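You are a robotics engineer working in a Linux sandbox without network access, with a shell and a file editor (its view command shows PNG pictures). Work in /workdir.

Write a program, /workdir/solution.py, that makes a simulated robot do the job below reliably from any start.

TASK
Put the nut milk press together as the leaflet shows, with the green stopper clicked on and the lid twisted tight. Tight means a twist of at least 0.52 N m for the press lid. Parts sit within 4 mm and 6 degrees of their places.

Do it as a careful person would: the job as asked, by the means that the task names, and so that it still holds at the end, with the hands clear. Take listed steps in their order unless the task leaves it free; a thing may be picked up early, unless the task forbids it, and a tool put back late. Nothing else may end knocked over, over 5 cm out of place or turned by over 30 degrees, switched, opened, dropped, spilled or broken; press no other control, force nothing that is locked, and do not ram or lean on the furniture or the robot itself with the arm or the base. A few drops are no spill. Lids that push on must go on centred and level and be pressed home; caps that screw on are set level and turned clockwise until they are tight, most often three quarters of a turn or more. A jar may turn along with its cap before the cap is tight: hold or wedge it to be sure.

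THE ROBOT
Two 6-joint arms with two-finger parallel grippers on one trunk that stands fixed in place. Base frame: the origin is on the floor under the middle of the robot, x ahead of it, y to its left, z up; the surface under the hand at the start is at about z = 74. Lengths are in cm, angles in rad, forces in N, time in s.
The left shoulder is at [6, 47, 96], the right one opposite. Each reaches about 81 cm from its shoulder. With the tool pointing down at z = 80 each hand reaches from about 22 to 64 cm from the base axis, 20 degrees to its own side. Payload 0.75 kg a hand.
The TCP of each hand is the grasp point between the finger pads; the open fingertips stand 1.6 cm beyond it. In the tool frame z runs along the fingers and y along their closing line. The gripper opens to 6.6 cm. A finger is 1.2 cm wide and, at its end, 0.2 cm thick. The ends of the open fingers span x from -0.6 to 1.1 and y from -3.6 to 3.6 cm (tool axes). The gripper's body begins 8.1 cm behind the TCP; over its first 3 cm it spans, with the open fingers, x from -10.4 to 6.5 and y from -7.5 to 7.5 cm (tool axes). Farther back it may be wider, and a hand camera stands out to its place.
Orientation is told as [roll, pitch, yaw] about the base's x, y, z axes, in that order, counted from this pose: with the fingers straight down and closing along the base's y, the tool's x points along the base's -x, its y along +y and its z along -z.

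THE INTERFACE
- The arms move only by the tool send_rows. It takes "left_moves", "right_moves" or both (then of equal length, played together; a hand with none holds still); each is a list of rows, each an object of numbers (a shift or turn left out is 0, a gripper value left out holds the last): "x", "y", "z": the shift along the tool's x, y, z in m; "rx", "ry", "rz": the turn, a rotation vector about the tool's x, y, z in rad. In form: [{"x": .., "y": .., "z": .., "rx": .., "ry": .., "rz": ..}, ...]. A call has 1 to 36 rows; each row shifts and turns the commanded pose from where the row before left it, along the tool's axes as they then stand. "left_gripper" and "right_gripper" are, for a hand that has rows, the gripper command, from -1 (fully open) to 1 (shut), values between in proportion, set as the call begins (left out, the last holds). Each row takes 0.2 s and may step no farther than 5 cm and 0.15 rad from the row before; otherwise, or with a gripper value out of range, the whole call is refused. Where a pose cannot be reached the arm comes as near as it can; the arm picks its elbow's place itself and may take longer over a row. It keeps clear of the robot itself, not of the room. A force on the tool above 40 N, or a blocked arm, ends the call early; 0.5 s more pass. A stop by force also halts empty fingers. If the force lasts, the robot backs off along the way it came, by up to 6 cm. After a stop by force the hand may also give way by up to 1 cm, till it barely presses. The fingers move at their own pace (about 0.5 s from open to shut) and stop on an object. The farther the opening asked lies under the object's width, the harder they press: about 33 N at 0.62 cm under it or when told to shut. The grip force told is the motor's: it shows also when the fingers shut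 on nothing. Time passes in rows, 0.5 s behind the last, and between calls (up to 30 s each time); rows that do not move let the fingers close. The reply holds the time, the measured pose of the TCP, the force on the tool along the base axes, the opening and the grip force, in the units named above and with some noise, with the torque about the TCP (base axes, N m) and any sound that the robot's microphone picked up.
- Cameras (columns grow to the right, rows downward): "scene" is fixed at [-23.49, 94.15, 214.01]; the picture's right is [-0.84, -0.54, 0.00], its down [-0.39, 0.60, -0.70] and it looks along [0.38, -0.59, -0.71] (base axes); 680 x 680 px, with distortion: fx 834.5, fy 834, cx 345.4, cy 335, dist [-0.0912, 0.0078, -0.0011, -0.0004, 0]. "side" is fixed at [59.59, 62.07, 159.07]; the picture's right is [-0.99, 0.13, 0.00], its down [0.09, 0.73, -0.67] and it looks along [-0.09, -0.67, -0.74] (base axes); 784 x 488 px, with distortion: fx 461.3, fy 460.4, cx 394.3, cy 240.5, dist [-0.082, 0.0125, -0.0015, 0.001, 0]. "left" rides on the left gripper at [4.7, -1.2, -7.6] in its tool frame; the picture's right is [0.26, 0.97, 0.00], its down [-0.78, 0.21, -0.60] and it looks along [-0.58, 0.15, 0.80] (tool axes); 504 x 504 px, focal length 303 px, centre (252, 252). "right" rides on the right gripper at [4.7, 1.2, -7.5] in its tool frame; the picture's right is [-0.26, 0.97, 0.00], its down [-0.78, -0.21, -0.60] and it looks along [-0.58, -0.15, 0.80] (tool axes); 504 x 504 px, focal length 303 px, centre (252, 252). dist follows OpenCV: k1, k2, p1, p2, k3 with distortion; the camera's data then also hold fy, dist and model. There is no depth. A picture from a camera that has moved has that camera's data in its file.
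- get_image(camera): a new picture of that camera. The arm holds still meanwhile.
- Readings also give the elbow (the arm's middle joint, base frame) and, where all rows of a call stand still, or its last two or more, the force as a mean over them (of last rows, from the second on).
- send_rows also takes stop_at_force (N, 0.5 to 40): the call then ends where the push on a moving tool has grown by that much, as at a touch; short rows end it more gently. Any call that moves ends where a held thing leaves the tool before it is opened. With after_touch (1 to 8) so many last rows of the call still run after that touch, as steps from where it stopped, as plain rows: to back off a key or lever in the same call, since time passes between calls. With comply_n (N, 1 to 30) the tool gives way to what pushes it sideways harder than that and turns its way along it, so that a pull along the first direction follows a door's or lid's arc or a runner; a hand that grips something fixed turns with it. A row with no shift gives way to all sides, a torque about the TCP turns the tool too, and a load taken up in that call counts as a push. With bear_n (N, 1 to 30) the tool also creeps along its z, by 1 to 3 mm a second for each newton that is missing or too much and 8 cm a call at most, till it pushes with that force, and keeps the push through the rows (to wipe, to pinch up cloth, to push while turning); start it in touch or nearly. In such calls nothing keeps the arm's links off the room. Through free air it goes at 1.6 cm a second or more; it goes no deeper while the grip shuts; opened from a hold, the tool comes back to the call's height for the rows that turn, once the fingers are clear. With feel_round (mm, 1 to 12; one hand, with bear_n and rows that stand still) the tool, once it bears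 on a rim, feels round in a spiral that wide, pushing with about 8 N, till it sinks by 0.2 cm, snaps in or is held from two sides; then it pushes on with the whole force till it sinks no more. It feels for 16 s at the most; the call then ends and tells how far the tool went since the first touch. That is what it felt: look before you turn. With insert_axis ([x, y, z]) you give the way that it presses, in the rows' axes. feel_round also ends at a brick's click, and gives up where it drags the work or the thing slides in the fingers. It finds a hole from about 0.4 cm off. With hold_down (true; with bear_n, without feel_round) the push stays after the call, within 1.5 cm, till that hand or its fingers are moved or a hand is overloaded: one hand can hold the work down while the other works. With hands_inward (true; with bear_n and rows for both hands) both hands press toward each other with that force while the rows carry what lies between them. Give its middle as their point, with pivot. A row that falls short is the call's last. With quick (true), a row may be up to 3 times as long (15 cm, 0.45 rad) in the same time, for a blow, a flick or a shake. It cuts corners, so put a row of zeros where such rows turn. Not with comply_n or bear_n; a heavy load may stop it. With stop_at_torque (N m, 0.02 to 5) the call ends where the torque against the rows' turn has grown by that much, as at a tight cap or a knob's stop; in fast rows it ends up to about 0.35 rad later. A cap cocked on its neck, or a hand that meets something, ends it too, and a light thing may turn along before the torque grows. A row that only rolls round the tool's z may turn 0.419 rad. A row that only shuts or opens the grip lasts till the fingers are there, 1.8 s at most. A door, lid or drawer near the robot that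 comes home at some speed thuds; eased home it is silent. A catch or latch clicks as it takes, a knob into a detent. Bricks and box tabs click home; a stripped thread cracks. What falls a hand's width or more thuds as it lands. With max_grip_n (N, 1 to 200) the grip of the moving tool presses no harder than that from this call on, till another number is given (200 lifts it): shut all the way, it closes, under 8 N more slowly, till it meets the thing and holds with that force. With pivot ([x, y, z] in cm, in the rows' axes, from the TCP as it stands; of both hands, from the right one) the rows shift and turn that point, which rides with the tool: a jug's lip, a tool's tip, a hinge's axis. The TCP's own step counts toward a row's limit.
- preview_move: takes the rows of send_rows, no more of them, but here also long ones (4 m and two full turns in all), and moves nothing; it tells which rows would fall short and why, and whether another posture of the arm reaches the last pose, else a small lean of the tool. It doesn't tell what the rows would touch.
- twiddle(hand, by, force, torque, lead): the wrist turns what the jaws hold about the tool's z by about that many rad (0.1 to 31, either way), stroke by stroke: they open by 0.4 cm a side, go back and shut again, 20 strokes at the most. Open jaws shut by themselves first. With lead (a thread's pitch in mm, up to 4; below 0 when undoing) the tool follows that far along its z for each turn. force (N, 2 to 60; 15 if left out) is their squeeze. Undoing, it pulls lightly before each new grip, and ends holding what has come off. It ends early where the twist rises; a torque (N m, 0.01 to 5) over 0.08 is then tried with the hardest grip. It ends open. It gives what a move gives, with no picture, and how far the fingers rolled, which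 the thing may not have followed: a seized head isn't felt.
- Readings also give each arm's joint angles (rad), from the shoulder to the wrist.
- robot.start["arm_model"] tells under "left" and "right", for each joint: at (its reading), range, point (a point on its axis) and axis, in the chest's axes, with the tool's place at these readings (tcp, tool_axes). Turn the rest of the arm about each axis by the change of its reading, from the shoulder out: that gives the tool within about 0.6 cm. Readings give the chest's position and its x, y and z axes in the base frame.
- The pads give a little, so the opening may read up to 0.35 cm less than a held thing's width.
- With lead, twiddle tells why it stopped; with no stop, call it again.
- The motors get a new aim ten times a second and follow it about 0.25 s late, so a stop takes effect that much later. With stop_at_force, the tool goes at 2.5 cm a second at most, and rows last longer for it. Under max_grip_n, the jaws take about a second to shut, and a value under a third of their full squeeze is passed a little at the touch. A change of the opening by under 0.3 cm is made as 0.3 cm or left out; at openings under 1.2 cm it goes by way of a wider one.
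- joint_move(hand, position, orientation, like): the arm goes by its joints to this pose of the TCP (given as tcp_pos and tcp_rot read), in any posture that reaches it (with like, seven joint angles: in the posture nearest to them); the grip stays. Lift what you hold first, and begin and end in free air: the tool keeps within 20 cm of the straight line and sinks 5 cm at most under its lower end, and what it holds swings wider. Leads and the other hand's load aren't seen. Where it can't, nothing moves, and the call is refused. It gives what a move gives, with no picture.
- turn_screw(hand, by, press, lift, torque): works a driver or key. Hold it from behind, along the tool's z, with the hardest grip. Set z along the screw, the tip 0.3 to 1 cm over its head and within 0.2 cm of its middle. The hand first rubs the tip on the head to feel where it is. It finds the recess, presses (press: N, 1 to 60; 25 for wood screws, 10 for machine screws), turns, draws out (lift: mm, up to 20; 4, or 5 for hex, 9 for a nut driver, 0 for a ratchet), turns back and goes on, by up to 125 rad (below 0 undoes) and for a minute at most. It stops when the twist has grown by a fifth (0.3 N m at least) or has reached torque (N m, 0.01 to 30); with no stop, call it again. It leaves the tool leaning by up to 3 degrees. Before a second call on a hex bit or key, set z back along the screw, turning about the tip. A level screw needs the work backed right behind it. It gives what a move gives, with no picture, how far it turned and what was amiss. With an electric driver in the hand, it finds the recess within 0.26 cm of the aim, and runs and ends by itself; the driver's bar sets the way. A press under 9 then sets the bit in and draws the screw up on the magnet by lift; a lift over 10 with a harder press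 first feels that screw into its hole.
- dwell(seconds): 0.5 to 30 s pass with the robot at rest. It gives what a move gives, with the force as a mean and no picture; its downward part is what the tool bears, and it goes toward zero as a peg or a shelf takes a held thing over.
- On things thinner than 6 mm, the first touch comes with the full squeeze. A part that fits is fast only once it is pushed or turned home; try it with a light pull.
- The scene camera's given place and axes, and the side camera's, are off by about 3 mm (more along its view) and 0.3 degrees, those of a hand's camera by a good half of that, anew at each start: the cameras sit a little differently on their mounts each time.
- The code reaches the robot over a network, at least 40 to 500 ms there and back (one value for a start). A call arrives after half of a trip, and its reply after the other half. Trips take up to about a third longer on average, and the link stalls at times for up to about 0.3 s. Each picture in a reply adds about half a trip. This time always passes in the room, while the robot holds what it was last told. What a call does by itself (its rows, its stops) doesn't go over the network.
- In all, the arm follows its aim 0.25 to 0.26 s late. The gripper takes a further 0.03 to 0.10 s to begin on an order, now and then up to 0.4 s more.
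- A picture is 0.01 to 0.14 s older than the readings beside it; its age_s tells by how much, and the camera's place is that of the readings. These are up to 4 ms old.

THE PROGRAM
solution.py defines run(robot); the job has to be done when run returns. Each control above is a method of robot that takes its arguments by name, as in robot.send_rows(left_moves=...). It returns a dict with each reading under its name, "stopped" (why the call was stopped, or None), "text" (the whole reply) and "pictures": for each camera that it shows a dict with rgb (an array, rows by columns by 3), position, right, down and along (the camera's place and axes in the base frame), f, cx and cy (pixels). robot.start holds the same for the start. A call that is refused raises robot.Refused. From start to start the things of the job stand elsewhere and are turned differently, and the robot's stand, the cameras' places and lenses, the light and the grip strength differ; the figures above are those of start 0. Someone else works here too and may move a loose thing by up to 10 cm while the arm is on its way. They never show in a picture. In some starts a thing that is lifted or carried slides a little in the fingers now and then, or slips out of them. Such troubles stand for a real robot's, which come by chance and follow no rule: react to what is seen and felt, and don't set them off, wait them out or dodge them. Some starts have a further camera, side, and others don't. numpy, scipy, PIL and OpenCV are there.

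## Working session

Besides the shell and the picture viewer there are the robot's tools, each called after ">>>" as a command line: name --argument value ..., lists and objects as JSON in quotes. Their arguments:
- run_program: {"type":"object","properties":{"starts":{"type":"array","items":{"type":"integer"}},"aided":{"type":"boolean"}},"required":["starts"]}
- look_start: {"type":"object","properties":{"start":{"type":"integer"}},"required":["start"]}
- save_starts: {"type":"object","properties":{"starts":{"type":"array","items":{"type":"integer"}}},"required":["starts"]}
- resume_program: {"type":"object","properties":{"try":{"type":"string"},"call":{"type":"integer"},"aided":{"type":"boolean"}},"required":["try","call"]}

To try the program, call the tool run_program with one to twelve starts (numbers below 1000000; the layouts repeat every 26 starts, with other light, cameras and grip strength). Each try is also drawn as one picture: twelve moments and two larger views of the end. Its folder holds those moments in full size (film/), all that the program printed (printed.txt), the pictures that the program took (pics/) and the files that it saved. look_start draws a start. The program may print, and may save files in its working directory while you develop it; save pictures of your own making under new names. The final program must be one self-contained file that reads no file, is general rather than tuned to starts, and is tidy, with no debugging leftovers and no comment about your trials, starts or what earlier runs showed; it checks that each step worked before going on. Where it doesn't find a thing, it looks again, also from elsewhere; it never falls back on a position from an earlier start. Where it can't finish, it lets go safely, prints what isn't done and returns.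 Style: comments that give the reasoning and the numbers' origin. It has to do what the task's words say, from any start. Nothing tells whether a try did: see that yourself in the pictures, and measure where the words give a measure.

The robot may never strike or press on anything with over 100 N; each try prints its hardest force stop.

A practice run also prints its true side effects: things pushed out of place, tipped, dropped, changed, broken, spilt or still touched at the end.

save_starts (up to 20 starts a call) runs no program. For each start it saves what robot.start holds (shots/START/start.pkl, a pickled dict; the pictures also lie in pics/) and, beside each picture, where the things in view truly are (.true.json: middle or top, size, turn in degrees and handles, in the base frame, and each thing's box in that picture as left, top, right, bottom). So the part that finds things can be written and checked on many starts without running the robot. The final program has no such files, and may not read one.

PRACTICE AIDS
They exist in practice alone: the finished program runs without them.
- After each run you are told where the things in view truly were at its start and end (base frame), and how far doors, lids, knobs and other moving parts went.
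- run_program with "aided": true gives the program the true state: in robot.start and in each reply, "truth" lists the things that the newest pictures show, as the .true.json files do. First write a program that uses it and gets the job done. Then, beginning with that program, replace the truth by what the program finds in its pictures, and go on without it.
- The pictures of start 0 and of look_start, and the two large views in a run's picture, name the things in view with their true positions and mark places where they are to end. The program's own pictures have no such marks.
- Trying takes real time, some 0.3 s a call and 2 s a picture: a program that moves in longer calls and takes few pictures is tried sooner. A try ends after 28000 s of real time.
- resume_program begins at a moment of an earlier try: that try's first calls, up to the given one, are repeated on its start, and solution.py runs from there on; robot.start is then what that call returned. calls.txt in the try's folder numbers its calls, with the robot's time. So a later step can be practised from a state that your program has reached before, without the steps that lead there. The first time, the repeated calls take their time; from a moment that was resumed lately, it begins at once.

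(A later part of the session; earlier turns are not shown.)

```bash
cd /workdir; ls; wc -l src/*; cat tools/build.sh; cat dev/cfg.json; ls runs | tail -20
```

```text
dev
pics
runs
shots
solution.py
src
start0
tools
   16 src/00_head.py
  159 src/10_geometry.py
  146 src/20_shapes.py
   82 src/25_models.py
  221 src/30_vision.py
  250 src/40_world.py
  159 src/50_search.py
   64 src/55_parts.py
  208 src/58_planning.py
  151 src/60_motion.py
   67 src/70_eyes.py
  129 src/75_hands.py
  302 src/80_job.py
 1954 total
#!/bin/bash
# build.sh out [extra files]
out=$1; shift
python3 - "$out" /workdir/src/[0-9]*.py "$@" <<'P'
import sys
open(sys.argv[1],'w').write('\n\n\n'.join(open(f).read().strip('\n') for f in sys.argv[2:])+'\n')
P
{}
013_start4
014_start4
015_start0
015_start1
015_start2
015_start3
016_start0
016_start1
016_start2
016_start3
017_start3
018_start3
019_start1
019_start2
019_start3
019_start4
019_start5
019_start6
019_start7
019_start8
```

```bash
cd /workdir; cat src/80_job.py
```

```text
# ---------------------------------------------------------------------------
# The job
# ---------------------------------------------------------------------------

# Bold shapes first: a place that one of them takes is not offered to the faint ones.
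SEARCH_ORDER = ("strainer", "cage", "pulp cup", "stopper", "pusher", "auger", "milk cup", "bowl", "lid")
ATTEMPTS = 5
PULP_SPOUT = (-8.6, 0.0, 2.3)     # a spot on its top, in the bowl's axes
TIGHT = 0.8     # N m: the 0.52 asked for, 0.1 of thread friction and 0.15 of error in the reading


class Job:
    def __init__(self, robot):
        self.robot, self.world = robot, World(robot.start)
        self.drive, self.eyes = Drive(robot, self.world), Eyes(robot, self.world)
        self.hands = Hands(self.world, self.drive, self.eyes)
        self.done = []

    # -- looking round ------------------------------------------------------

    def survey(self):
        world = self.world
        self.hands.rest_both()
        fixed, own = self.eyes.look(*world.fixed_cameras), self.eyes.look(*HANDS)
        world.fit(own, [], reaches=(22.0, 12.0, 6.0, 3.0))     # the fingers show how the cameras sit
        for _ in range(2):
            find_fixtures(world, fixed + own)
        if world.anchors.keys() != set(FIXTURES):
            raise Trouble("the base and its trays are not in sight")
        for hand in HANDS:
            self.hands.watch(hand, world.frame(hand + " tray")[:3, 3], 36)
        own = self.eyes.look(*HANDS)
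        for view in own:
            align_view(world, view)
        trays = [around(world.frame(name)[:3, 3], 15) for name in FIXTURES[1:]]
        for name in SEARCH_ORDER:
            self.eyes.search(fixed + own, name, trays)

    def locate(self, name):
        """Look for a part where it was last, and then over the whole table from several places."""
        world = self.world
        spots = [world.frame(other)[:3, 3] + [x, 0, 0] for x in (0, -17) for other in FIXTURES[::-1]]
        if name in world.anchors:
            last = world.frame(name)
            if norm((last - seat_of(world, name))[:2, 3]) < 3:
                self.watch_seat(name)
                if self.inspect(name):
                    return
            spots.insert(0, np.r_[last[:2, 3], TABLE_Z])
        for spot in spots:
            hand = "left" if spot[1] > 0 else "right"
            self.hands.rest(OTHER[hand])
            self.hands.watch(hand, spot, 36)
            views = self.eyes.look(hand, *world.fixed_cameras)
            align_view(world, views[0])
            if self.eyes.search(views, name, [around(spot, 18)]):
                return
        raise Trouble(f"the {name} is nowhere to be seen")

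    def watch_seat(self, name):
        for hand in HANDS:
            self.hands.watch(hand, seat_of(self.world, name)[:3, 3] + top_of(name) / 2 * UP, 22)

    def inspect(self, name):
        """Measure a part that should be in its seat but may be stuck above it; False if unseen."""
        world, part = self.world, PARTS[name]
        seat = pose(seat_of(world, name)[:3, 3], upright(world.frame(name))[:3, :3])
        for other in self.done[2:]:     # the bowl has 2 mm of play, and all in it goes along
            world.loosen(other, sigmas(0.08, 0.02, 0.1, 0.5))
        world.put(name, seat, sigmas(0.05, 0.05, 0.3, 0.1))
        stuck = [(rise, doubt(name, 0.5, 0.6, 7.0, 4.0)) for rise in np.arange(0.3, part.clear + 1, 1.5)]
        views = self.eyes.look(*HANDS)
        return self.eyes.measure(views, name, doubt(name, 0.15, 0.2, 1.5, 2.0), stuck) > GLIMPSED

    def is_seated(self, name):
        """Within the 4 mm and 6 degrees asked for, less what the cameras may be off by."""
        miss = difference(self.world.frame(name), seat_of(self.world, name))
        turn = norm(miss[3:]) if name == "bowl" else tilt_of(self.world.frame(name))
        return norm(miss[:2]) < 0.3 and abs(miss[2]) < 0.35 and turn < 4.5 * DEG

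    def examine(self, name):
        """Have both hands look whether a part sits in its seat."""
        self.watch_seat(name)
        return self.inspect(name) and self.is_seated(name)

    # -- setting a part in --------------------------------------------------

    def fetch(self, name):
        """Get a part into a hand that can seat it; gives that carry."""
        for _ in range(ATTEMPTS):
            loose = [other for other in SEARCH_ORDER if other in self.world.anchors
                     and self.world.frame(other)[2, 3] < TABLE_Z + 1]
            self.eyes.review(self.eyes.look(*self.world.fixed_cameras), loose)
            # The left hand is needed on the bowl while the stopper goes on.
            carry, last = plan_delivery(self.world, name, ("right",) if name == "stopper" else HANDS)
            if self.hands.take(name, carry):
                if last:
                    return carry
                self.hands.set_down(name, carry.hand, carry.goal)
        raise Trouble(f"the {name} is never where it was seen")

    def line_up(self, name, carry, turn=0.0):
        """Bring a part over its seat, watched from two sides; gives the seat in the part's turn."""
        hands, part = self.hands, PARTS[name]

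        def seat():
            return pose(seat_of(self.world, name)[:3, 3], rot_z(turn) @ carry.goal[:3, :3])

        hands.go(carry.hand, hands.tool_for(name, seat(), part.clear + HOVER))
        hands.watch(OTHER[carry.hand], seat()[:3, 3] + (part.clear + 1) * UP, 22)
        hands.check_hold(name, HANDS, sigmas(0.2, 0.2, 2.0, 1.0))
        hands.hover(name, seat(), part.clear + 1.3, 0.4)
        hands.check_hold(name, HANDS, sigmas(0.05, 0.05, 0.5, 0.3))
        return seat()

    def insert(self, name, carry):
        """Lower a part into its seat and let it go; if it catches, lift it and aim anew."""
        hands, hand, part = self.hands, carry.hand, PARTS[name]
        for turn in (0, 20, -20, 10, -10):     # the auger's hidden socket has to meet a six-sided shaft
            seat = self.line_up(name, carry, turn * DEG * (name == "auger"))
            hands.hover(name, seat, part.mouth + 0.45, 0.08)
            # Going down by stages keeps the force to a few newtons where the part catches.
            for height in (*np.arange(part.mouth - 0.6, part.drop + 0.3, -1.2), part.drop):
                short = self.drive.lower(hand, hands.tool_for(name, seat, height))
                if short > 0.25:
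                    short = self.drive.lower(hand, hands.tool_for(name, seat, height - 0.3)) - 0.3
                if short > 0.35:
                    break
            # Once it is well into the fit, a part slides home better by itself.
            if height + short < part.caught or not hands.holds(name, hand):
                return hands.let_go(name, hand)
            self.drive.rise(hand, part.clear + HOVER - height)
        raise Trouble(f"the {name} does not go in")

    # -- the stopper --------------------------------------------------------

    def back_bowl(self, hand):
        """Hold shut fingertips just over the pulp spout, which a push on the stopper would lift."""
        world, drive = self.world, self.drive
        room, bearing = Room(world, hand, 0.0), world.arms[hand].bearing(world.frame("bowl")[:3, 3])

        def over_spout(axes, gap):
            return pose(apply(world.frame("bowl"), PULP_SPOUT) + gap * UP - axes @ TIP, axes)

        cost, lean, swing = min((grasp_cost(world, hand, room, over_spout(leaning(bearing + swing, lean), 1.3), 5.0)
                                 + lean + 0.5 * swing ** 2, lean, swing) for lean in LEANS for swing in SWINGS)
        if cost == np.inf:
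            raise Trouble("the bowl cannot be backed")
        axes = leaning(bearing + swing, lean)
        drive.grip(hand, 0)
        drive.travel(hand, over_spout(axes, 3.0))
        self.eyes.measure(self.eyes.look(hand), "bowl", sigmas(0.02, 0.02, 0.1, 0.1))
        drive.settle(hand, over_spout(axes, 0.8), TIP, 0.3)
        drive.lower(hand, over_spout(axes, 0.15))

    def clicked(self):
        return any("snap" in sound or "click" in sound for sound in self.drive.sounds)

    def click_stopper(self, carry):
        """The stopper fits its peg to half a millimetre, so the last of the way is felt."""
        world, hands, drive, hand = self.world, self.hands, self.drive, carry.hand
        seat, mouth = self.line_up("stopper", carry), PARTS["stopper"].mouth

        def on_peg():
            return self.clicked() or world.frame("stopper")[2, 3] < seat[2, 3] + PARTS["stopper"].caught

        self.back_bowl(OTHER[hand])
        for _ in range(ATTEMPTS):
            hands.hover("stopper", seat, mouth + 0.4, 0.08)
            drive.lower(hand, hands.tool_for("stopper", seat, mouth - 0.1))
            if not on_peg():
                drive.feel_home(hand)
            if on_peg():
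                break
            drive.rise(hand, 2.0)
            world.loosen("bowl", sigmas(0.08, 0.02, 0.1, 1.0))
            hands.check_hold("stopper", HANDS, sigmas(0.05, 0.05, 1.0, 0.3))
            seat[:3, 3] = seat_of(world, "stopper")[:3, 3]
        else:
            raise Trouble("the stopper does not find its peg")
        for newtons in (6, 10, 14, 18, 22, 25, 28, 31, 33, 34):     # push fits take up to about 25 N
            slid = norm((world.frame("stopper") - seat)[:3, 3]) > 0.7
            if self.clicked() or slid or not drive.exert(hand, newtons):
                break
        drive.relax(hand)
        hands.let_go("stopper", hand)
        drive.rise(OTHER[hand], 3.0)

    # -- the lid ------------------------------------------------------------

    def plan_strokes(self, lid):
        """Hand, lean and range of headings for turning the lid.

        The last wrist joint gives only 0.55 N m. Leaning by 45 degrees or more
        shares the twist with the other joints, and so brings TIGHT within reach.
        """
        options = []
        for hand in HANDS:
            for (lean, _), costs in grasp_costs(self.world, hand, "lid", lid, 3.0).items():
                easy = [heading for heading, cost in costs.items() if cost < min(costs.values()) + 0.5]
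                if lean > 44 * DEG and len(easy) > 1 and np.diff(easy).max() < 16 * DEG:
                    options.append((min(costs.values()) - 0.5 * len(easy), hand, lean, max(easy), min(easy)))
        if not options:
            raise Trouble("no hand can turn the lid")
        return min(options)[1:]

    def twist_lid(self):
        """Turn the lid clockwise stroke by stroke. The bowl's spouts wedge it in the base."""
        world, drive, lid = self.world, self.drive, upright(self.world.frame("lid"))
        hand, lean, first, last = self.plan_strokes(lid)

        def is_tight():
            """Twist harder step by step; a lid that still runs free gives way instead."""
            for count in range(14):
                drive.exert(hand, 8, max(0.0, drive.reply[hand + "_torque"][2]) + 0.25)
                twist = drive.reply[hand + "_torque"][2]
                if twist > TIGHT or (count >= 2 and twist < 0.25):
                    break
            return twist > TIGHT

        def stroke():
            across = world.tool(hand)[:3, 1]
            headings = np.arange(math.atan2(-across[0], across[1]), last, -1.5 * DEG)
            drive.follow(hand, [world.joints_for(hand, grasp_pose("lid", lid, heading, lean, 1))
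                                for heading in (*headings, last)], down=6, stop_at_torque=0.35)

        grasp = grasp_pose("lid", lid, first, lean, 1)
        self.hands.rest(OTHER[hand])
        self.hands.go(hand, above("lid", grasp, 1.8))
        for _ in range(3 + int(4 * math.pi / (first - last))):
            self.hands.close_on("lid", hand, grasp)
            tight = is_tight()
            if not tight:
                stroke()
            drive.relax(hand)
            if tight:
                return self.hands.let_go("lid", hand)
            self.hands.release("lid", hand)
            self.hands.go(hand, above("lid", grasp, 1.8))
        raise Trouble("the lid does not get tight")

    # -- all in order -------------------------------------------------------

    def free_hands(self):
        """After a mishap: stand on the table what is still held, and let go of all else."""
        world, hands = self.world, self.hands
        for hand in sorted(HANDS, key=lambda key: world.held_by(key) is not None):
            name = world.held_by(hand)
            if name and hands.holds(name, hand):
                spot = relay_spot(world, name)
                hands.set_down(name, hand, pose(spot[:3, 3], upright(world.frame(name))[:3, :3]))
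                continue
            if name:
                world.hand_over(name, None)
            self.drive.relax(hand)
            self.drive.grip(hand, min(WIDE_OPEN, world.openings[hand] + 1.2))
            self.drive.rise(hand, 4.0)
            self.drive.grip(hand, WIDE_OPEN)

    def attempt(self, name):
        if name == "stopper":
            if not self.clicked():
                self.click_stopper(self.fetch(name))
            good = self.examine("bowl") and self.inspect(name) and self.is_seated(name) and self.clicked()
        elif self.is_seated(name):
            good = True
        else:
            self.insert(name, self.fetch(name))
            good = self.inspect(name) and self.is_seated(name)
        if good and name == "lid":
            self.twist_lid()
            good = self.examine("bowl") and self.inspect(name) and self.is_seated(name)
        if not good:
            raise Trouble(f"the {name} does not sit as it should")

    def fit(self, name):
        for count in range(ATTEMPTS):
            try:
                if count:
                    self.free_hands()
                if count and name == "stopper" and not self.examine("bowl"):
                    self.fit("bowl")     # it has been levered out of its ring
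                if count or name not in self.world.anchors:
                    self.locate(name)
                return self.attempt(name)
            except (Trouble, self.robot.Refused) as trouble:
                print(f"Fitting the {name}: {trouble}.")
        raise Trouble(f"the {name} could not be fitted")

    def run(self):
        if not self.world.anchors:
            self.survey()
        for name in PARTS:
            if name not in self.done:
                self.drive.sounds.clear()
                self.fit(name)
                self.done.append(name)
        self.hands.rest_both()


def run(robot):
    Job(robot).run()
```

```bash
cd /workdir; cat src/60_motion.py
```

```text
# ---------------------------------------------------------------------------
# Moving soft, sticky joints to where they are wanted
# ---------------------------------------------------------------------------

# Measured on this arm: the joints' stiffness in N m/rad, and the turn within
# which a joint that reverses has taken up its friction again.
STIFFNESS = np.array([45.0, 300.0, 280.0, 70.0, 140.0, 10.0])
TAKE_UP = np.array([0.04, 0.2, 0.5, 0.3, 0.3, 0.3]) * DEG
TREMOR = sigmas(0.04, 0.06, 0.15, 0.15)     # by which equal moves differ; not worth correcting
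FINE_STRIDE = 0.8                           # cm of command to a row; longer ones end less exactly
SAGGING = np.array([0.5, 1.0, 0.5, 0.5, 0.5, 0.5])     # state of friction of an arm left to itself


def lag(arm, joints, rising):
    """Reading minus command of each joint; rising is 1 after a turn up, 0 after one down.

    Measured in free air. The shoulder's sag and friction grow with the hand's lever.
    """
    points, _, tool = arm.chain(joints)
    lever = norm(((points[3] + tool[:3, 3]) / 2 - arm.shoulder)[:2])
    up = np.array([-0.07, 0.0161 * lever - 0.49, 0.0, -0.1, -0.2, -0.1])
    down = np.array([0.07, 0.0519 * lever - 0.5, 1.0, 0.1, 0.3, 0.1])
    return DEG * (down + rising * (up - down))


class Drive:
    """Sends rows. They count from the last command, so that is kept track of here."""

    def __init__(self, robot, world):
        self.robot, self.world, self.reply = robot, world, robot.start
        self.command = {hand: read_pose(robot.start, hand) for hand in HANDS}
        self.aim = dict(world.joints)     # the readings that the command should bring about
        self.rising = {hand: np.full(6, 0.5) for hand in HANDS}
        self.wind_up = {hand: np.zeros(6) for hand in HANDS}
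        self.sounds = []

    def send(self, hand, commands, stride=4.9, **options):
        """Step through these commanded poses; False if the robot ended the call early."""
        rows = []
        for command in commands:
            origin = self.command[hand]
            change = difference(command, origin)
            count = math.ceil(max(norm(change[:3]) / stride, norm(change[3:]) / 0.145, 0.5))
            for share in np.arange(1, count + 1) / count:
                step = inverse(self.command[hand]) @ nudged(origin, share * change)
                # The robot takes rows to 0.1 mm; rounding them here keeps the rest from adding up.
                shift, turn = step[:3, 3].round(2), rotvec(step).round(3)
                rows.append(dict(zip(("x", "y", "z", "rx", "ry", "rz"), np.r_[shift / 100, turn].tolist())))
                self.command[hand] = self.command[hand] @ pose(shift, rot(turn))
        for batch in np.array_split(rows, math.ceil(len(rows) / 36)):
            self.reply = self.robot.send_rows(**{hand + "_moves": list(batch)}, **options)
            self.world.note(self.reply)
            self.sounds += [line for line in self.reply["text"].splitlines() if line.startswith("heard")]
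            if self.reply["stopped"] or "out of reach" in self.reply["text"]:
                for each in HANDS if self.reply["stopped"] else [hand]:
                    self.start_afresh(each)
                return False
        return True

    def start_afresh(self, hand):
        """After a call that ended by itself, the robot holds the arm where it is."""
        arm, joints = self.world.arms[hand], self.world.joints[hand]
        self.aim[hand], self.rising[hand], self.wind_up[hand] = joints, SAGGING, np.zeros(6)
        self.command[hand] = arm.forward(joints - lag(arm, joints, SAGGING))

    def follow(self, hand, path, down=0.0, twist=0.0, **options):
        """Bring the readings along a path, bearing down (N) and twisting clockwise (N m)."""
        arm, commands = self.world.arms[hand], []
        for joints in path:
            wind_up = -(0.01 * down * arm.jacobian(joints)[2] + twist * arm.jacobian(joints)[5]) / STIFFNESS
            turn = joints + wind_up - self.aim[hand] - self.wind_up[hand]
            self.aim[hand], self.wind_up[hand] = joints, wind_up
            self.rising[hand] = np.clip(self.rising[hand] + turn / TAKE_UP, 0, 1)
            commands.append(arm.forward(joints - lag(arm, joints, self.rising[hand]) + wind_up))
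        return self.send(hand, commands, **options)

    def line_to(self, hand, tool, pace):
        return straight(self.world.arms[hand], self.aim[hand], self.world.joints_for(hand, tool), pace)

    def learn(self, hand):
        """After a move in free air, book what it missed by, so that the next makes up for it."""
        arm, joints = self.world.arms[hand], self.world.joints[hand]
        miss = difference(arm.forward(joints), arm.forward(self.aim[hand]))
        self.command[hand] = nudged(self.command[hand], miss - np.clip(miss / 2, -TREMOR, TREMOR))
        # Only the waist's friction matters sideways, so only it is reversed for a correction.
        self.aim[hand] = np.r_[joints[0], self.aim[hand][1:]]

    def cruise(self, hand, path, **options):
        if not self.follow(hand, path, **options):
            raise Trouble(f"the {hand} arm's move ended early ({self.reply['stopped'] or 'out of reach'})")
        self.learn(hand)

    def rise(self, hand, height):
        """Go straight up."""
        self.cruise(hand, self.line_to(hand, shifted(self.world.tool(hand), height * UP), 1.0))

    def travel(self, hand, tool):
        """Go anywhere, over whatever is in the way."""
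        self.cruise(hand, route(self.world, hand, self.aim[hand], self.world.joints_for(hand, tool)))

    def settle(self, hand, tool, point=PAD, within=0.1):
        """Come down to a pose till a point in the tool's axes is plumb over its place.

        Small steps drown in the joints' friction, but a whole descent repeats
        well; so each correction starts again from a centimetre higher.
        """
        arm = self.world.arms[hand]
        for leniency in (1.0, 1.0, 1.2, 1.4, 1.7, 2.0):
            start, end = self.aim[hand], self.world.joints_for(hand, tool)
            path = [start]
            if arm.forward(start)[2, 3] < arm.forward(end)[2, 3] + 0.7:
                path += straight(arm, start, arm.joints(shifted(arm.forward(end), UP)), 0.6)
            self.cruise(hand, path[1:] + straight(arm, path[-1], end, 0.35), stride=FINE_STRIDE)
            miss = (apply(self.world.tool(hand), point) - apply(tool, point)) / leniency
            if norm(miss[:2]) < within and abs(miss[2]) < 0.3:
                break

    def lower(self, hand, tool):
        """Go slowly down to a pose, perhaps into touch; tells how far above it the tool stayed."""
        self.follow(hand, self.line_to(hand, tool, 0.3), stride=FINE_STRIDE)
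        short = self.world.tool(hand)[2, 3] - tool[2, 3]
        self.command[hand] = shifted(self.command[hand], min(0, short) * UP)     # no touch causes an overshoot
        return short

    def grip(self, hand, opening):
        """Set the opening; 0 shuts with full force."""
        value = float(np.clip(1 - 2 * opening / WIDE_OPEN, -1, 1))
        self.send(hand, [self.command[hand]], **{hand + "_gripper": value})

    def exert(self, hand, down, twist=0.0):
        """In touch, aim at a push straight down (N) with a clockwise twist (N m).

        A command that merely lies lower would also push this arm outward about
        as hard. So each joint is wound up by most of the torque that it still lacks.
        """
        arm, joints = self.world.arms[hand], self.world.joints[hand]
        torque = np.cross(arm.forward(joints)[:3, :3] @ PAD / 100, down * UP) + twist * UP
        lacking = np.r_[(down * UP - self.reply[hand + "_force"]) / 100, torque - self.reply[hand + "_torque"]]
        command = arm.forward(arm.joints(self.command[hand]) - 0.8 * lacking @ arm.jacobian(joints) / STIFFNESS)
        return self.send(hand, [command] * 3, stride=0.4)     # rows at rest give a steadier reading

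    def relax(self, hand):
        """Stop pushing: with the command midway in their friction, the joints stay put."""
        self.aim[hand], self.rising[hand], self.wind_up[hand] = self.world.joints[hand], 0.5, 0.0
        self.follow(hand, [self.aim[hand]], stride=FINE_STRIDE)

    def feel_home(self, hand):
        """Let the robot feel round, pressing lightly, for the hole below."""
        self.send(hand, [self.command[hand]] * 2, bear_n=3, feel_round=4,
                  insert_axis=(-UP @ self.world.tool(hand)[:3, :3]).tolist())
        self.start_afresh(hand)
```

```bash
cd /workdir; cat src/75_hands.py src/70_eyes.py src/55_parts.py
```

```text
# ---------------------------------------------------------------------------
# Handling: taking parts, carrying them and letting them go
# ---------------------------------------------------------------------------

SLID = [(-0.4, sigmas(0.5, 0.6, 9.0, 5.0))]     # how a part may have slid in the fingers


def stand_off(tool):
    """A pose from which the hand's camera shows all of what the fingers have at this one."""
    return shifted(tool, 6 * UP - 7 * np.cross(tool[:3, 1], UP))


def above(name, tool, gap):
    """The grasp raised till the fingertips clear the part's top by about gap."""
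    return shifted(tool, (top_of(name) - PARTS[name].height + 0.7 + gap) * UP)


class Hands:
    def __init__(self, world, drive, eyes):
        self.world, self.drive, self.eyes = world, drive, eyes

    def rest(self, hand):
        """Draw back to the hand's own side, where it hides nothing from the cameras."""
        shoulder = self.world.arms[hand].shoulder
        heading = -math.copysign(25 * DEG, shoulder[1])
        tool = pose(shoulder + rot_z(heading) @ [25, 0, 4], leaning(heading, 20 * DEG))
        if norm((tool - self.world.tool(hand))[:3, 3]) > 3:
            self.drive.travel(hand, tool)

    def rest_both(self):
        for hand in sorted(HANDS, key=lambda key: -abs(self.world.tool(key)[1, 3])):
            self.rest(hand)

    def watch(self, hand, target, distance):
        """Point an empty hand's camera at a spot."""
        tool = viewpoint(self.world, hand, target, distance)
        if norm(difference(tool, self.world.tool(hand)) * [1, 1, 1, 20, 20, 20]) > 2.5:
            self.drive.travel(hand, tool)
        if self.world.openings[hand] < WIDE_OPEN - 0.3:
            self.drive.grip(hand, WIDE_OPEN)

    def go(self, hand, tool):
        """Travel with the right of way: the other hand draws back if it is near the path."""
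        world = self.world
        path = route(world, hand, self.drive.aim[hand], world.joints_for(hand, tool), [OTHER[hand]])
        other_arm = Room(world, hand, world.openings[hand], world.anchors.keys() - {world.held_by(hand)})
        if min(other_arm.clearance(world.tool(hand, joints=joints)) for joints in path) < 2:
            self.rest(OTHER[hand])
        self.drive.cruise(hand, path)

    def holds(self, name, hand):
        width = PARTS[name].width
        return width - min(0.45, width / 2) < self.world.openings[hand] < width + 0.45

    def close_on(self, name, hand, tool):
        """Come down over a part and shut the fingers on it."""
        self.drive.settle(hand, above(name, tool, 0.5), within=0.15)
        self.drive.settle(hand, tool, within=0.25)
        self.drive.grip(hand, 0)
        if not self.holds(name, hand):
            raise Trouble(f"the fingers missed the {name}")

    def still_there(self, name, hand):
        """Make sure of a part's place; tells whether it is still about where it was."""
        world, before = self.world, self.world.frame(name)
        views = self.eyes.look(hand)
        if self.eyes.measure(views, name, doubt(name, 0.25, 0.03, 0.1, 2.0)) < SEEN:
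            views += self.eyes.look(*world.fixed_cameras)
            if not (self.eyes.search(views, name, [around(before[:3, 3], 12)])
                    or world.supports(views, [name]).get(name, 0) > GLIMPSED):
                raise Trouble(f"the {name} is not where it was")
        return norm(difference(world.frame(name), before) * [1, 1, 1, 8, 8, 8 * (name in NOT_ROUND)]) < 1.5

    def take(self, name, carry):
        """Pick a part up; False if it turns out to have been moved."""
        world, hand = self.world, carry.hand

        def grasp():
            return grasp_pose(name, world.frame(name), carry.heading, carry.lean, carry.side)

        self.go(hand, stand_off(grasp()))
        if not self.still_there(name, hand):
            return False
        self.drive.grip(hand, gape_for(name))
        self.go(hand, above(name, grasp(), 1.8))
        if not self.still_there(name, hand):
            return False
        self.close_on(name, hand, grasp())
        world.hand_over(name, hand)
        self.drive.rise(hand, 3.0)
        self.eyes.measure(self.eyes.look(hand), name, sigmas(0.15, 0.15, 2.5, 1.5), SLID)
        return True

    def check_hold(self, name, cameras, spread):
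        """See how a part sits in the fingers by now."""
        hand = self.world.anchors[name][0]
        if not self.holds(name, hand) or self.eyes.measure(self.eyes.look(*cameras), name, spread, SLID) < GLIMPSED:
            raise Trouble(f"the {name} is not in the hand as it should be")

    def tool_for(self, name, frame, height=0.0):
        """The tool's pose that puts the part in its fingers this high over a pose."""
        in_hand = inverse(self.world.frame(name)) @ self.world.tool(self.world.anchors[name][0])
        return shifted(frame, height * UP) @ in_hand

    def hover(self, name, frame, height, within):
        hand = self.world.anchors[name][0]
        foot = (inverse(self.world.tool(hand)) @ self.world.frame(name))[:3, 3]
        self.drive.settle(hand, self.tool_for(name, frame, height), foot, within)

    def release(self, name, hand):
        """Open just enough, as there is little room round a rim, and draw the fingers up."""
        self.world.hand_over(name, None)
        self.drive.grip(hand, max(1.3, min(WIDE_OPEN, PARTS[name].width + 1.0)))
        self.drive.rise(hand, top_of(name) - PARTS[name].height + 2.5)

    def let_go(self, name, hand):
        """Release a part and back off to where the camera shows it."""
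        tool = self.world.tool(hand)
        self.release(name, hand)
        self.go(hand, stand_off(tool))
        self.drive.grip(hand, WIDE_OPEN)

    def set_down(self, name, hand, spot):
        self.go(hand, self.tool_for(name, spot, 3.0))
        self.eyes.measure(self.eyes.look(hand), name, sigmas(0.2, 0.2, 2.0, 1.0), SLID)
        self.hover(name, spot, 0.8, 0.4)
        self.drive.lower(hand, self.tool_for(name, spot))
        self.let_go(name, hand)
        self.world.put(name, spot, doubt(name, 0.3, 0.03, 0.1, 2.0))
# ---------------------------------------------------------------------------
# Looking: keeping the belief true to what the cameras show
# ---------------------------------------------------------------------------

GLIMPSED = 0.28     # support that will do for a thing whose place is all but known


def around(spot, reach):
    return np.maximum(spot[:2] - reach, TABLE_AREA[0]), np.minimum(spot[:2] + reach, TABLE_AREA[1])


class Eyes:
    def __init__(self, robot, world):
        self.robot, self.world = robot, world

    def look(self, *cameras):
        views = [View(name, self.robot.get_image(camera=name)["pictures"][name]) for name in cameras]
        for view in views:
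            if view.name in HANDS:     # the joints creep on a little after a move
                self.world.note_pose(view.name, view.told @ inverse(self.world.mounts[view.name]))
        for view in views:
            self.world.mask(view)
        return views

    def measure(self, views, name, spread, mishaps=()):
        """Measure a thing that may have shifted by about spread; tells how well it was seen.

        Each mishap is a (rise, spread) by which it may have shifted instead; that
        is believed only where it fits clearly better. All else nearby is fitted
        along with the thing, which tells where the cameras are.
        """
        world = self.world
        others = [other for other in world.anchors if other != name
                  and norm(world.frame(other)[:2, 3] - world.frame(name)[:2, 3]) < 24]
        scene = world.fork()
        scene.fit(views, others, reaches=(7.0, 3.0))
        options = []
        for handicap, (rise, width) in [(0.0, (0.0, spread)), *((0.12, mishap) for mishap in mishaps)]:
            prior, trial = world.fork(), scene.fork()
            for belief in (prior, trial):
                belief.loosen(name, width, rise)
            trial.fit(views, [name], trial.scan(views, [name]), reaches=(5.0, 3.0))
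            share = trial.supports(views, [name]).get(name, 0.0)
            options.append((share - handicap, share, prior, trial))
            if share > 0.7:
                break
        merit, share, prior, trial = max(options, key=lambda option: option[0])
        good = [key for key, value in trial.supports(views, others).items() if value > GLIMPSED]
        if merit > GLIMPSED:
            world.adopt(prior)
            world.fit(views, [name, *good], trial.mean, reaches=(2.5,))
        else:
            world.fit(views, good)
        return merit

    def search(self, views, name, areas, least=SEEN):
        """Look for a part anywhere in these areas; tells whether it was found."""
        share, trial = find_part(self.world, views, name, areas)
        if share > least:
            self.world.adopt(trial)
        return share > least

    def review(self, views, names):
        """Follow up any of these loose parts that no longer shows where it stood."""
        for name, share in self.world.supports(views, names).items():
            if share < SEEN:
                self.search(views, name, [around(self.world.frame(name)[:3, 3], 12)], max(SEEN, share) + 0.1)
# ---------------------------------------------------------------------------
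# The leaflet: which part goes where, in order, and how each is held
# ---------------------------------------------------------------------------

# parent, seat  the part's origin when it is home, in the axes of what carries it
# clear, mouth  heights over the seat at which it is free of everything, and at
#               which the close fit begins
# caught, drop  heights over the seat below which the fit guides it, and at which
#               the fingers run out of room
# rim, height   where the fingertips meet the part (rim 0: across its middle)
# width         the opening that is read when they hold it there
# keyed         the turn about the upright, in degrees, after which it fits again (0: any)
Part = collections.namedtuple("Part", "parent seat clear mouth caught drop rim height width keyed")
PARTS = {
    "pulp cup": Part("base", (-10.4, 0, 1.42), 0.4, 0.4, 0.3, 0.0, 0.0, 6.0, 5.6, 0),
    "milk cup": Part("base", (10.4, 0, 1.42), 0.4, 0.4, 0.3, 0.0, 0.0, 6.0, 5.6, 0),
    "bowl": Part("base", (0, 0, 10.03), 3.2, 3.2, 2.7, 0.0, 5.365, 5.6, 0.3, 360),
    "stopper": Part("bowl", (8.9, 0, 1.75), 0.85, 0.85, 0.42, 0.0, 0.0, 1.3, 1.6, 0),
    "cage": Part("bowl", (0, 0, 0.48), 6.5, 6.5, 6.0, 2.2, 4.865, 5.3, 0.35, 360),
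    "strainer": Part("bowl", (0, 0, 0.48), 6.5, 2.9, 2.5, 2.0, 4.45, 5.6, 0.8, 0),
    "auger": Part("base", (0, 0, 10.83), 6.2, 2.4, 1.4, 0.0, 0.0, 6.65, 1.55, 60),
    "lid": Part("bowl", (0, 0, 6.1), 2.3, 0.9, 0.4, 0.0, 0.0, 5.0, 5.8, 0),
    "pusher": Part("lid", (0, 0, 3.0), 3.8, 3.8, 3.3, 0.0, 0.0, 5.6, 2.2, 0),
}
PAD = np.array([0.35, 0.0, 1.1])     # middle of a fingertip's last centimetre, in the tool's axes
TIP = np.array([0.87, 0.0, 1.65])    # the corner of the fingertips that is lowest when they lean
WIDE_OPEN = 6.6
HOVER = 2.0                          # room under a carried part, for the arm's sag


class Trouble(Exception):
    """A step did not work out; the message says how."""


def upright(frame):
    return pose(frame[:3, 3], rot_z(yaw_of(frame)))


def seat_of(world, name):
    part = PARTS[name]
    return upright(world.frame(part.parent) @ pose(part.seat))


def top_of(name):
    return max(shape.bounds()[1, 2] for shape in SHAPES[name])


def doubt(name, sideways, upward, tilt, yaw):
    """A spread for a part's pose. A round part's turn does not show, so it is left as it is."""
    return sigmas(sideways, upward, tilt, yaw if name in NOT_ROUND else 0.1)


def gape_for(name):
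    """An opening that leaves 8 mm on either side of the part, if the gripper has that much."""
    return min(WIDE_OPEN, PARTS[name].width + 1.6)


def grasp_pose(name, frame, heading, lean, side):
    """The tool's pose on a part that has this pose; side picks one of the two rim spots."""
    part, axes = PARTS[name], leaning(heading - yaw_of(frame), lean)
    spot = side * part.rim * axes[:, 1] + part.height * UP
    if name == "strainer":     # the inner finger has to lie flat on the cone
        axes = rot(side * 13 * DEG * np.cross(UP, axes[:, 1])) @ axes
    return frame @ pose(spot - axes @ PAD, axes)
```

```bash
cd /workdir; cat src/58_planning.py src/25_models.py
```

```text
# ---------------------------------------------------------------------------
# Planning: room round the gripper, ways, grasps and viewpoints
# ---------------------------------------------------------------------------

LEANS = np.arange(10, 61, 5) * DEG
SWINGS = np.arange(-60, 61, 15) * DEG     # headings, counted from the arm's own bearing


@functools.lru_cache(maxsize=256)
def skin(shape):
    """Points all over a shape, dense enough to test it against parts of this size."""
    if isinstance(shape, Hull):
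        pairs = np.array(list(itertools.combinations(shape.corners[:8], 2)))
        return np.unique(np.vstack([shape.corners, pairs.mean(axis=1)]).round(2), axis=0)
    corners = np.vstack([shape.profile, shape.start + shape.step / 2])
    return np.unique([rot_z(angle) @ [radius, 0, height] + shape.centre for radius, height in corners
                      for angle in np.arange(12) * math.pi / 6], axis=0)


class Room:
    """What one hand has to keep clear of, with all that it carries."""

    def __init__(self, world, hand, opening, ignore=()):
        self.points = np.vstack([skin(shape) for shape in fingers(round(opening, 1)) + GRIPPER_BODY])
        load = world.held_by(hand)
        if load and load not in ignore:
            in_hand = inverse(world.tool(hand)) @ world.frame(load)
            self.points = np.vstack([self.points] + [apply(in_hand, skin(shape)) for shape in SHAPES[load]])
        self.things = [(SHAPES[name], inverse(world.frame(name)), 0.0)
                       for name in world.anchors if name != load and name not in ignore]
        other = OTHER[hand]
        if other not in ignore:     # its shape is known only roughly, hence the margin
            self.things.append((fingers(world.openings[other]) + GRIPPER_BODY, inverse(world.tool(other)), 1.5))
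            self.things.append(([ARM_LINK], inverse(world.arms[other].links(world.joints[other])[1]), 1.5))

    def clearance(self, tool):
        points = apply(tool, self.points)
        least = min(5.0, points[:, 2].min() - TABLE_Z)
        for shapes, to_thing, margin in self.things:
            local = apply(to_thing, points)
            low, high = local.min(axis=0), local.max(axis=0)
            for shape in shapes:
                middle, radius = enclosing_ball(shape)
                if norm(np.clip(middle, low, high) - middle) < radius + least + margin:
                    least = min(least, shape.distance(local).min() - margin)
        return least


def strain(world, hand, tool):
    """How awkward a pose is for the arm: 0 if easy, infinite if out of its range.

    A nearly straight elbow or wrist is close to a singularity, where small
    corrections of the tool take large turns of the joints.
    """
    arm = world.arms[hand]
    if arm.stretch(tool) > arm.upper + arm.fore:
        return np.inf
    joints = world.joints_for(hand, tool)
    slack = arm.upper + arm.fore - arm.stretch(arm.forward(joints))
    spare = np.minimum(joints - arm.limits[:, 0], arm.limits[:, 1] - joints).min()
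    if slack < 1.5 or spare < 4 * DEG or joints[4] < 12 * DEG or abs(joints[3]) > 110 * DEG:
        return np.inf
    return 0.15 * max(0, 5 - slack) ** 2 + max(0, 2 - joints[4] / (14 * DEG)) + max(0, 1 - spare / (10 * DEG))


def grasp_cost(world, hand, room, tool, lift):
    """The cost of working at this pose and straight above it."""
    cost = strain(world, hand, tool) + strain(world, hand, shifted(tool, lift * UP))
    if cost == np.inf:
        return cost
    gap = min(room.clearance(tool), room.clearance(shifted(tool, 0.6 * lift * UP)))
    return cost / 2 + 4 * max(0, 1.2 - gap) ** 2 if gap > 0.1 else np.inf


def grasp_costs(world, hand, name, frame, lift, alone=True):
    """{(lean, side): {heading: cost}} of all ways for this hand to hold a part at this pose."""
    # Parts that nest are no obstacles to each other's fingertips: drop sees to those.
    nest = [other for other in world.anchors if other in PARTS
            and norm(world.frame(other)[:2, 3] - frame[:2, 3]) < 2]
    room = Room(world, hand, gape_for(name), [name, *nest, OTHER[hand] if alone else None])
    bearing = round(world.arms[hand].bearing(frame[:3, 3]) / (15 * DEG)) * 15 * DEG
    result = collections.defaultdict(dict)
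    # Flat fingers that lie too far along the bowl's round wall would tip it.
    leans = LEANS[LEANS < 36 * DEG] if name == "bowl" else LEANS
    for lean, side, swing in itertools.product(leans, (1, -1) if PARTS[name].rim else (1,), SWINGS):
        cost = grasp_cost(world, hand, room, grasp_pose(name, frame, bearing + swing, lean, side), lift)
        if cost < np.inf:
            # The more the hand leans, the less its camera sees of what lies below.
            result[lean, side][bearing + swing] = cost + (lean / (42 * DEG)) ** 4 + lean + 0.5 * swing ** 2
    return result


Carry = collections.namedtuple("Carry", "cost hand heading lean side goal")


def plan_carry(world, hand, name, start, goal, lift):
    """The easiest grasp with which one hand takes a part from start to goal."""
    takes = grasp_costs(world, hand, name, start, 4.0)
    gives = grasp_costs(world, hand, name, goal, lift) if takes else {}
    best, period = Carry(np.inf, hand, 0.0, 0.0, 1, goal), (PARTS[name].keyed or 1) * DEG
    for key in takes.keys() & gives.keys():
        for (taken, first), (given, second) in itertools.product(takes[key].items(), gives[key].items()):
            turn = yaw_of(start) + given - taken - yaw_of(goal)
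            fitting = round(turn / period) * period
            if first + second < best.cost and abs(turn - fitting) < 7.6 * DEG:     # half a step of SWINGS
                best = Carry(first + second, hand, taken, *key, goal @ pose(rotation=rot_z(fitting)))
    return best


def relay_spot(world, name):
    """A free place on the table that both hands reach with ease."""
    base = world.frame("base")
    wanted = np.array([base[0, 3] - 18, base[1, 3] / 3])
    spots = grid(wanted - [4, 14], wanted + [4, 14], 2.0).reshape(-1, 2)
    points = np.vstack([skin(shape) for shape in SHAPES[name]])

    def merit(frame):
        gap = min(shape.distance(apply(inverse(world.frame(other)) @ frame, points)).min()
                  for other in world.anchors if other != name for shape in SHAPES[other])
        return 10 * min(gap, 3.0) - norm(frame[:2, 3] - wanted)

    return max(standing(spots, TABLE_Z, [yaw_of(base)]), key=merit)


def plan_delivery(world, name, hands):
    """The next carry toward a part's seat, and whether it is the last.

    The press stands at the edge of both arms' reach. If the hand that can take
    the part cannot also seat it with ease, it sets it down for the other one.
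    """
    part, start, seat = PARTS[name], world.frame(name), seat_of(world, name)
    spot, lift = relay_spot(world, name), part.clear + HOVER
    options = []
    for hand in hands:
        direct = plan_carry(world, hand, name, start, seat, lift)
        options.append((direct.cost, direct, True))
    if min(option[0] for option in options) > 4:
        onward = min(plan_carry(world, hand, name, spot, seat, lift).cost for hand in hands)
        for hand in HANDS:
            first = plan_carry(world, hand, name, start, spot, 3.0)
            options.append((first.cost + onward + 2, first, False))
    cost, carry, last = min(options, key=lambda option: option[0])
    if cost == np.inf:
        raise Trouble(f"no hand can get at the {name}")
    return carry, last


def viewpoint(world, hand, target, distance):
    """A pose from which this hand's camera shows a point just beyond its fingertips."""
    room, mount = Room(world, hand, WIDE_OPEN), world.mounts[hand]
    best = np.inf, None
    for extra, lean, swing in itertools.product((0, 4, 8, 14, 22), LEANS[:7:2], SWINGS[2:-2]):
        axes = leaning(world.arms[hand].bearing(target) + swing, lean)
        tool = pose(target - axes @ apply(mount, (distance + extra) * unit(np.array([0, -0.25, 1]))), axes)
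        cost = extra / 6 + abs(swing) + 2 * abs(lean - 30 * DEG)
        if cost < best[0]:
            cost += strain(world, hand, tool) + 2 * (5 - room.clearance(tool))
            best = min(best, (cost, tool), key=lambda option: option[0])
    if best[1] is None:
        raise Trouble(f"the {hand} hand has nowhere to look from")
    return best[1]


def eased(count):
    """Shares of a way that start and end gently."""
    share = np.arange(1, count + 1) / count
    return share - 0.6 * np.sin(2 * math.pi * share) / (2 * math.pi)


def straight(arm, start, end, pace):
    """Joint readings along the tool's straight way, about pace cm to a row."""
    origin = arm.forward(start)
    change = difference(arm.forward(end), origin)
    count = math.ceil(max(norm(change[:3]), 25 * norm(change[3:]), 0.01) / pace)
    return [arm.joints(nudged(origin, share * change)) for share in eased(count)]


def route(world, hand, start, end, ignore=()):
    """The lowest way up, across and down that keeps 2.5 cm from everything.

    Across, the joints turn evenly, which keeps the arm within its reach and off
    its singularities. Near the ends the way may be as tight as they are.
    """
    arm = world.arms[hand]
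    room = Room(world, hand, world.openings[hand], ignore)
    ends = [arm.forward(joints) for joints in (start, end)]
    true_ends = [world.tool(hand, joints=joints) for joints in (start, end)]
    tight = [room.clearance(tool) - 0.4 for tool in true_ends]
    best = -np.inf, None
    for level in min(tool[2, 3] for tool in ends) + np.arange(0, 34, 3):
        over = [arm.joints(shifted(tool, max(0, level - tool[2, 3]) * UP)) for tool in ends]
        count = math.ceil(max(norm(ends[0][:3, 3] - ends[1][:3, 3]) / 3, abs(over[1] - over[0]).max() / 0.1, 2))
        path = ((straight(arm, start, over[0], 2.0) if level > ends[0][2, 3] else [])
                + [over[0] + share * (over[1] - over[0]) for share in eased(count)]
                + (straight(arm, over[1], end, 1.5) if level > ends[1][2, 3] else []))
        spare = np.inf
        for joints in path:
            tool = world.tool(hand, joints=joints)
            needed = min(2.5, *(gap + 0.3 * norm(tool[:2, 3] - at[:2, 3]) for gap, at in zip(tight, true_ends)))
            spare = min(spare, room.clearance(tool) - needed)
            if spare < best[0]:
                break
        if spare >= 0:
            return path
        best = max(best, (spare + 0.05, path), key=lambda option: option[0]) if spare > best[0] else best
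    if best[0] < -1.5:
        raise Trouble(f"the {hand} arm has no free way")
    return best[1]
# ---------------------------------------------------------------------------
# The things of the job and the gripper. Sizes are in cm, triangulated from
# close hand-camera views; each origin is the middle of the thing's underside.
# ---------------------------------------------------------------------------


def ring(material, inner, outer, bottom, top, **options):
    return Lathe(material, [(inner, bottom), (outer, bottom), (outer, top), (inner, top),
                            (inner, bottom)], **options)


def glint(inner, outer, height):
    """The end face of a clear wall, which shows denser than the wall itself."""
    return Lathe("clear", [(outer, height), (inner, height)], sharp=False)


def cup(outside, inside):
    return [Lathe(outside, [(0, 0), (2.5, 0), (2.89, 7.6), (2.67, 7.6)]),
            Lathe(inside, [(2.67, 7.6), (2.3, 0.3), (0, 0.3)], sharp=False)]


TRAY = [Slab("blue", [(2.0, 0), (1.9, 1.05), (1.62, 1.05), (1.35, 0.4), (0, 0.4)], (11.1, 13.1))]

# The base's x axis points from the pulp side to the milk side, its y axis to the back.
SHAPES = {
    "base": [Slab("plate", [(3.1, 0), (3.1, 1.3), (0, 1.3)], (11.1, 3.5)),
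             Lathe("red", [(6.4, 1.3), (6.2, 10.03), (0, 10.03)]),
             ring("black", 5.65, 6.2, 10.03, 10.73, gap=1.9),
             Lathe("steel", [(0.6, 10.03), (0.6, 13.2), (0, 13.2)], sharp=False),
             Lathe("steel", [(3.24, 1.78), (2.85, 1.78)], centre=(10.4, 0)),
             Lathe("steel", [(3.24, 1.78), (2.85, 1.78)], centre=(-10.4, 0))],
    "left tray": TRAY,
    "right tray": TRAY,
    "pulp cup": cup("grey", "soot"),
    "milk cup": cup("white", "shaded"),
    "bowl": [ring("clear", 5.24, 5.49, 0.48, 7.0), ring("clear", 0.88, 5.49, 0, 0.48),
             glint(5.24, 5.49, 7.0), glint(5.24, 5.49, 0.48),
             box("white", (5.3, -1.0, 0.1), (10.2, 1.0, 1.7)),
             box("black", (-10.15, -1.34, 0.1), (-5.3, 1.34, 2.3)),
             Lathe("black", [(0.46, 1.7), (0.46, 2.57), (0, 2.57)], centre=(8.9, 0))],
    "stopper": [Lathe("green", [(0, 0), (0.9, 0), (0.9, 2.0), (0.7, 2.2), (0, 2.2)])],
    "cage": [ring("black", 4.66, 5.05, 0, 0.8), ring("black", 4.68, 5.05, 5.0, 6.0),
             box("black", (4.7, -0.45, 0.8), (5.0, 0.45, 5.0)),
             box("black", (-5.0, -0.45, 0.8), (-4.7, 0.45, 5.0)),
             box("white", (-0.49, 4.68, 0.8), (0.49, 5.0, 5.0)),
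             box("white", (-0.49, -5.0, 0.8), (0.49, -4.68, 5.0))],
    "strainer": [ring("orange", 4.12, 5.05, 6.05, 6.4),
                 Lathe("mesh", [(0, 0), (3.15, 0), (4.35, 6.05)]),
                 Lathe("sieve", [(4.12, 6.05), (2.95, 0.3), (0, 0.3)], sharp=False)],
    "auger": [Lathe("brown", [(0, 0), (2.2, 0), (3.1, 4.25), (3.1, 4.98)], sharp=False),
              Lathe("brown", [(3.1, 4.98), (0.8, 5.62)]),
              Lathe("steel", [(0.8, 5.62), (0.8, 7.28), (0.65, 7.5), (0, 7.5)])],
    "lid": [ring("clear", 5.61, 5.95, 0, 1.01), ring("clear", 2.55, 5.95, 1.01, 1.41),
            Lathe("clear", [(2.55, 1.41), (2.95, 1.41), (2.95, 6.8), (2.73, 6.8), (2.55, 1.41)]),
            glint(2.73, 2.95, 6.8)],
    "pusher": [Lathe("black", [(0, 0), (2.19, 0), (2.42, 0.3), (2.42, 3.8), (3.07, 3.8),
                               (3.07, 4.29), (1.15, 4.66)]),
               Lathe("black", [(1.15, 4.66), (1.15, 6.37), (1.0, 6.6), (0, 6.6)])],
}
FIXTURES = ("base", "left tray", "right tray")
NOT_ROUND = ("bowl", "cage")
TRAY_FLOOR = 0.4


@functools.lru_cache(maxsize=64)
def fingers(opening):
    """Both fingers in the tool's axes: a blade that tapers to the tip, and its root."""
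    blade = ([(x, y, 1.65) for y in (0, 0.21) for x in (-0.13, 0.87)]
             + [(x, y, -3.2) for y in (0.48, 2.31) for x in (-1.87, 1.85)])
    root = [(x, y, z) for y in (0.55, 2.4)
            for z, *ends in ((-3.3, -1.8, 1.8), (-4.7, -2.6, 2.8), (-5.3, -2.8, 3.1), (-8.1, -2, 2))
            for x in ends]
    return [Hull("black", [(x, side * (y + opening / 2), z) for x, y, z in corners], ridges)
            for corners, ridges in ((blade, [(0, 1), (0, 4), (3, 7)]), (root, ()))
            for side in (1, -1)]


# Rail, motor, hand camera and the block opposite it, in the tool's axes.
GRIPPER_BODY = [box("black", low, high, sharp=False) for low, high in (
    ((-2.5, -7.5, -10.6), (2.5, 7.5, -8.1)), ((-3.0, -3.2, -21.0), (3.4, 3.2, -8.1)),
    ((3.9, -2.6, -9.6), (6.5, 2.6, -7.0)), ((-10.4, -3.0, -15.0), (-3.0, 3.0, -9.5)))]
ARM_LINK = box("black", (-6.0, -5.0, -3.0), (3.5, 5.0, 33.0), sharp=False)
```

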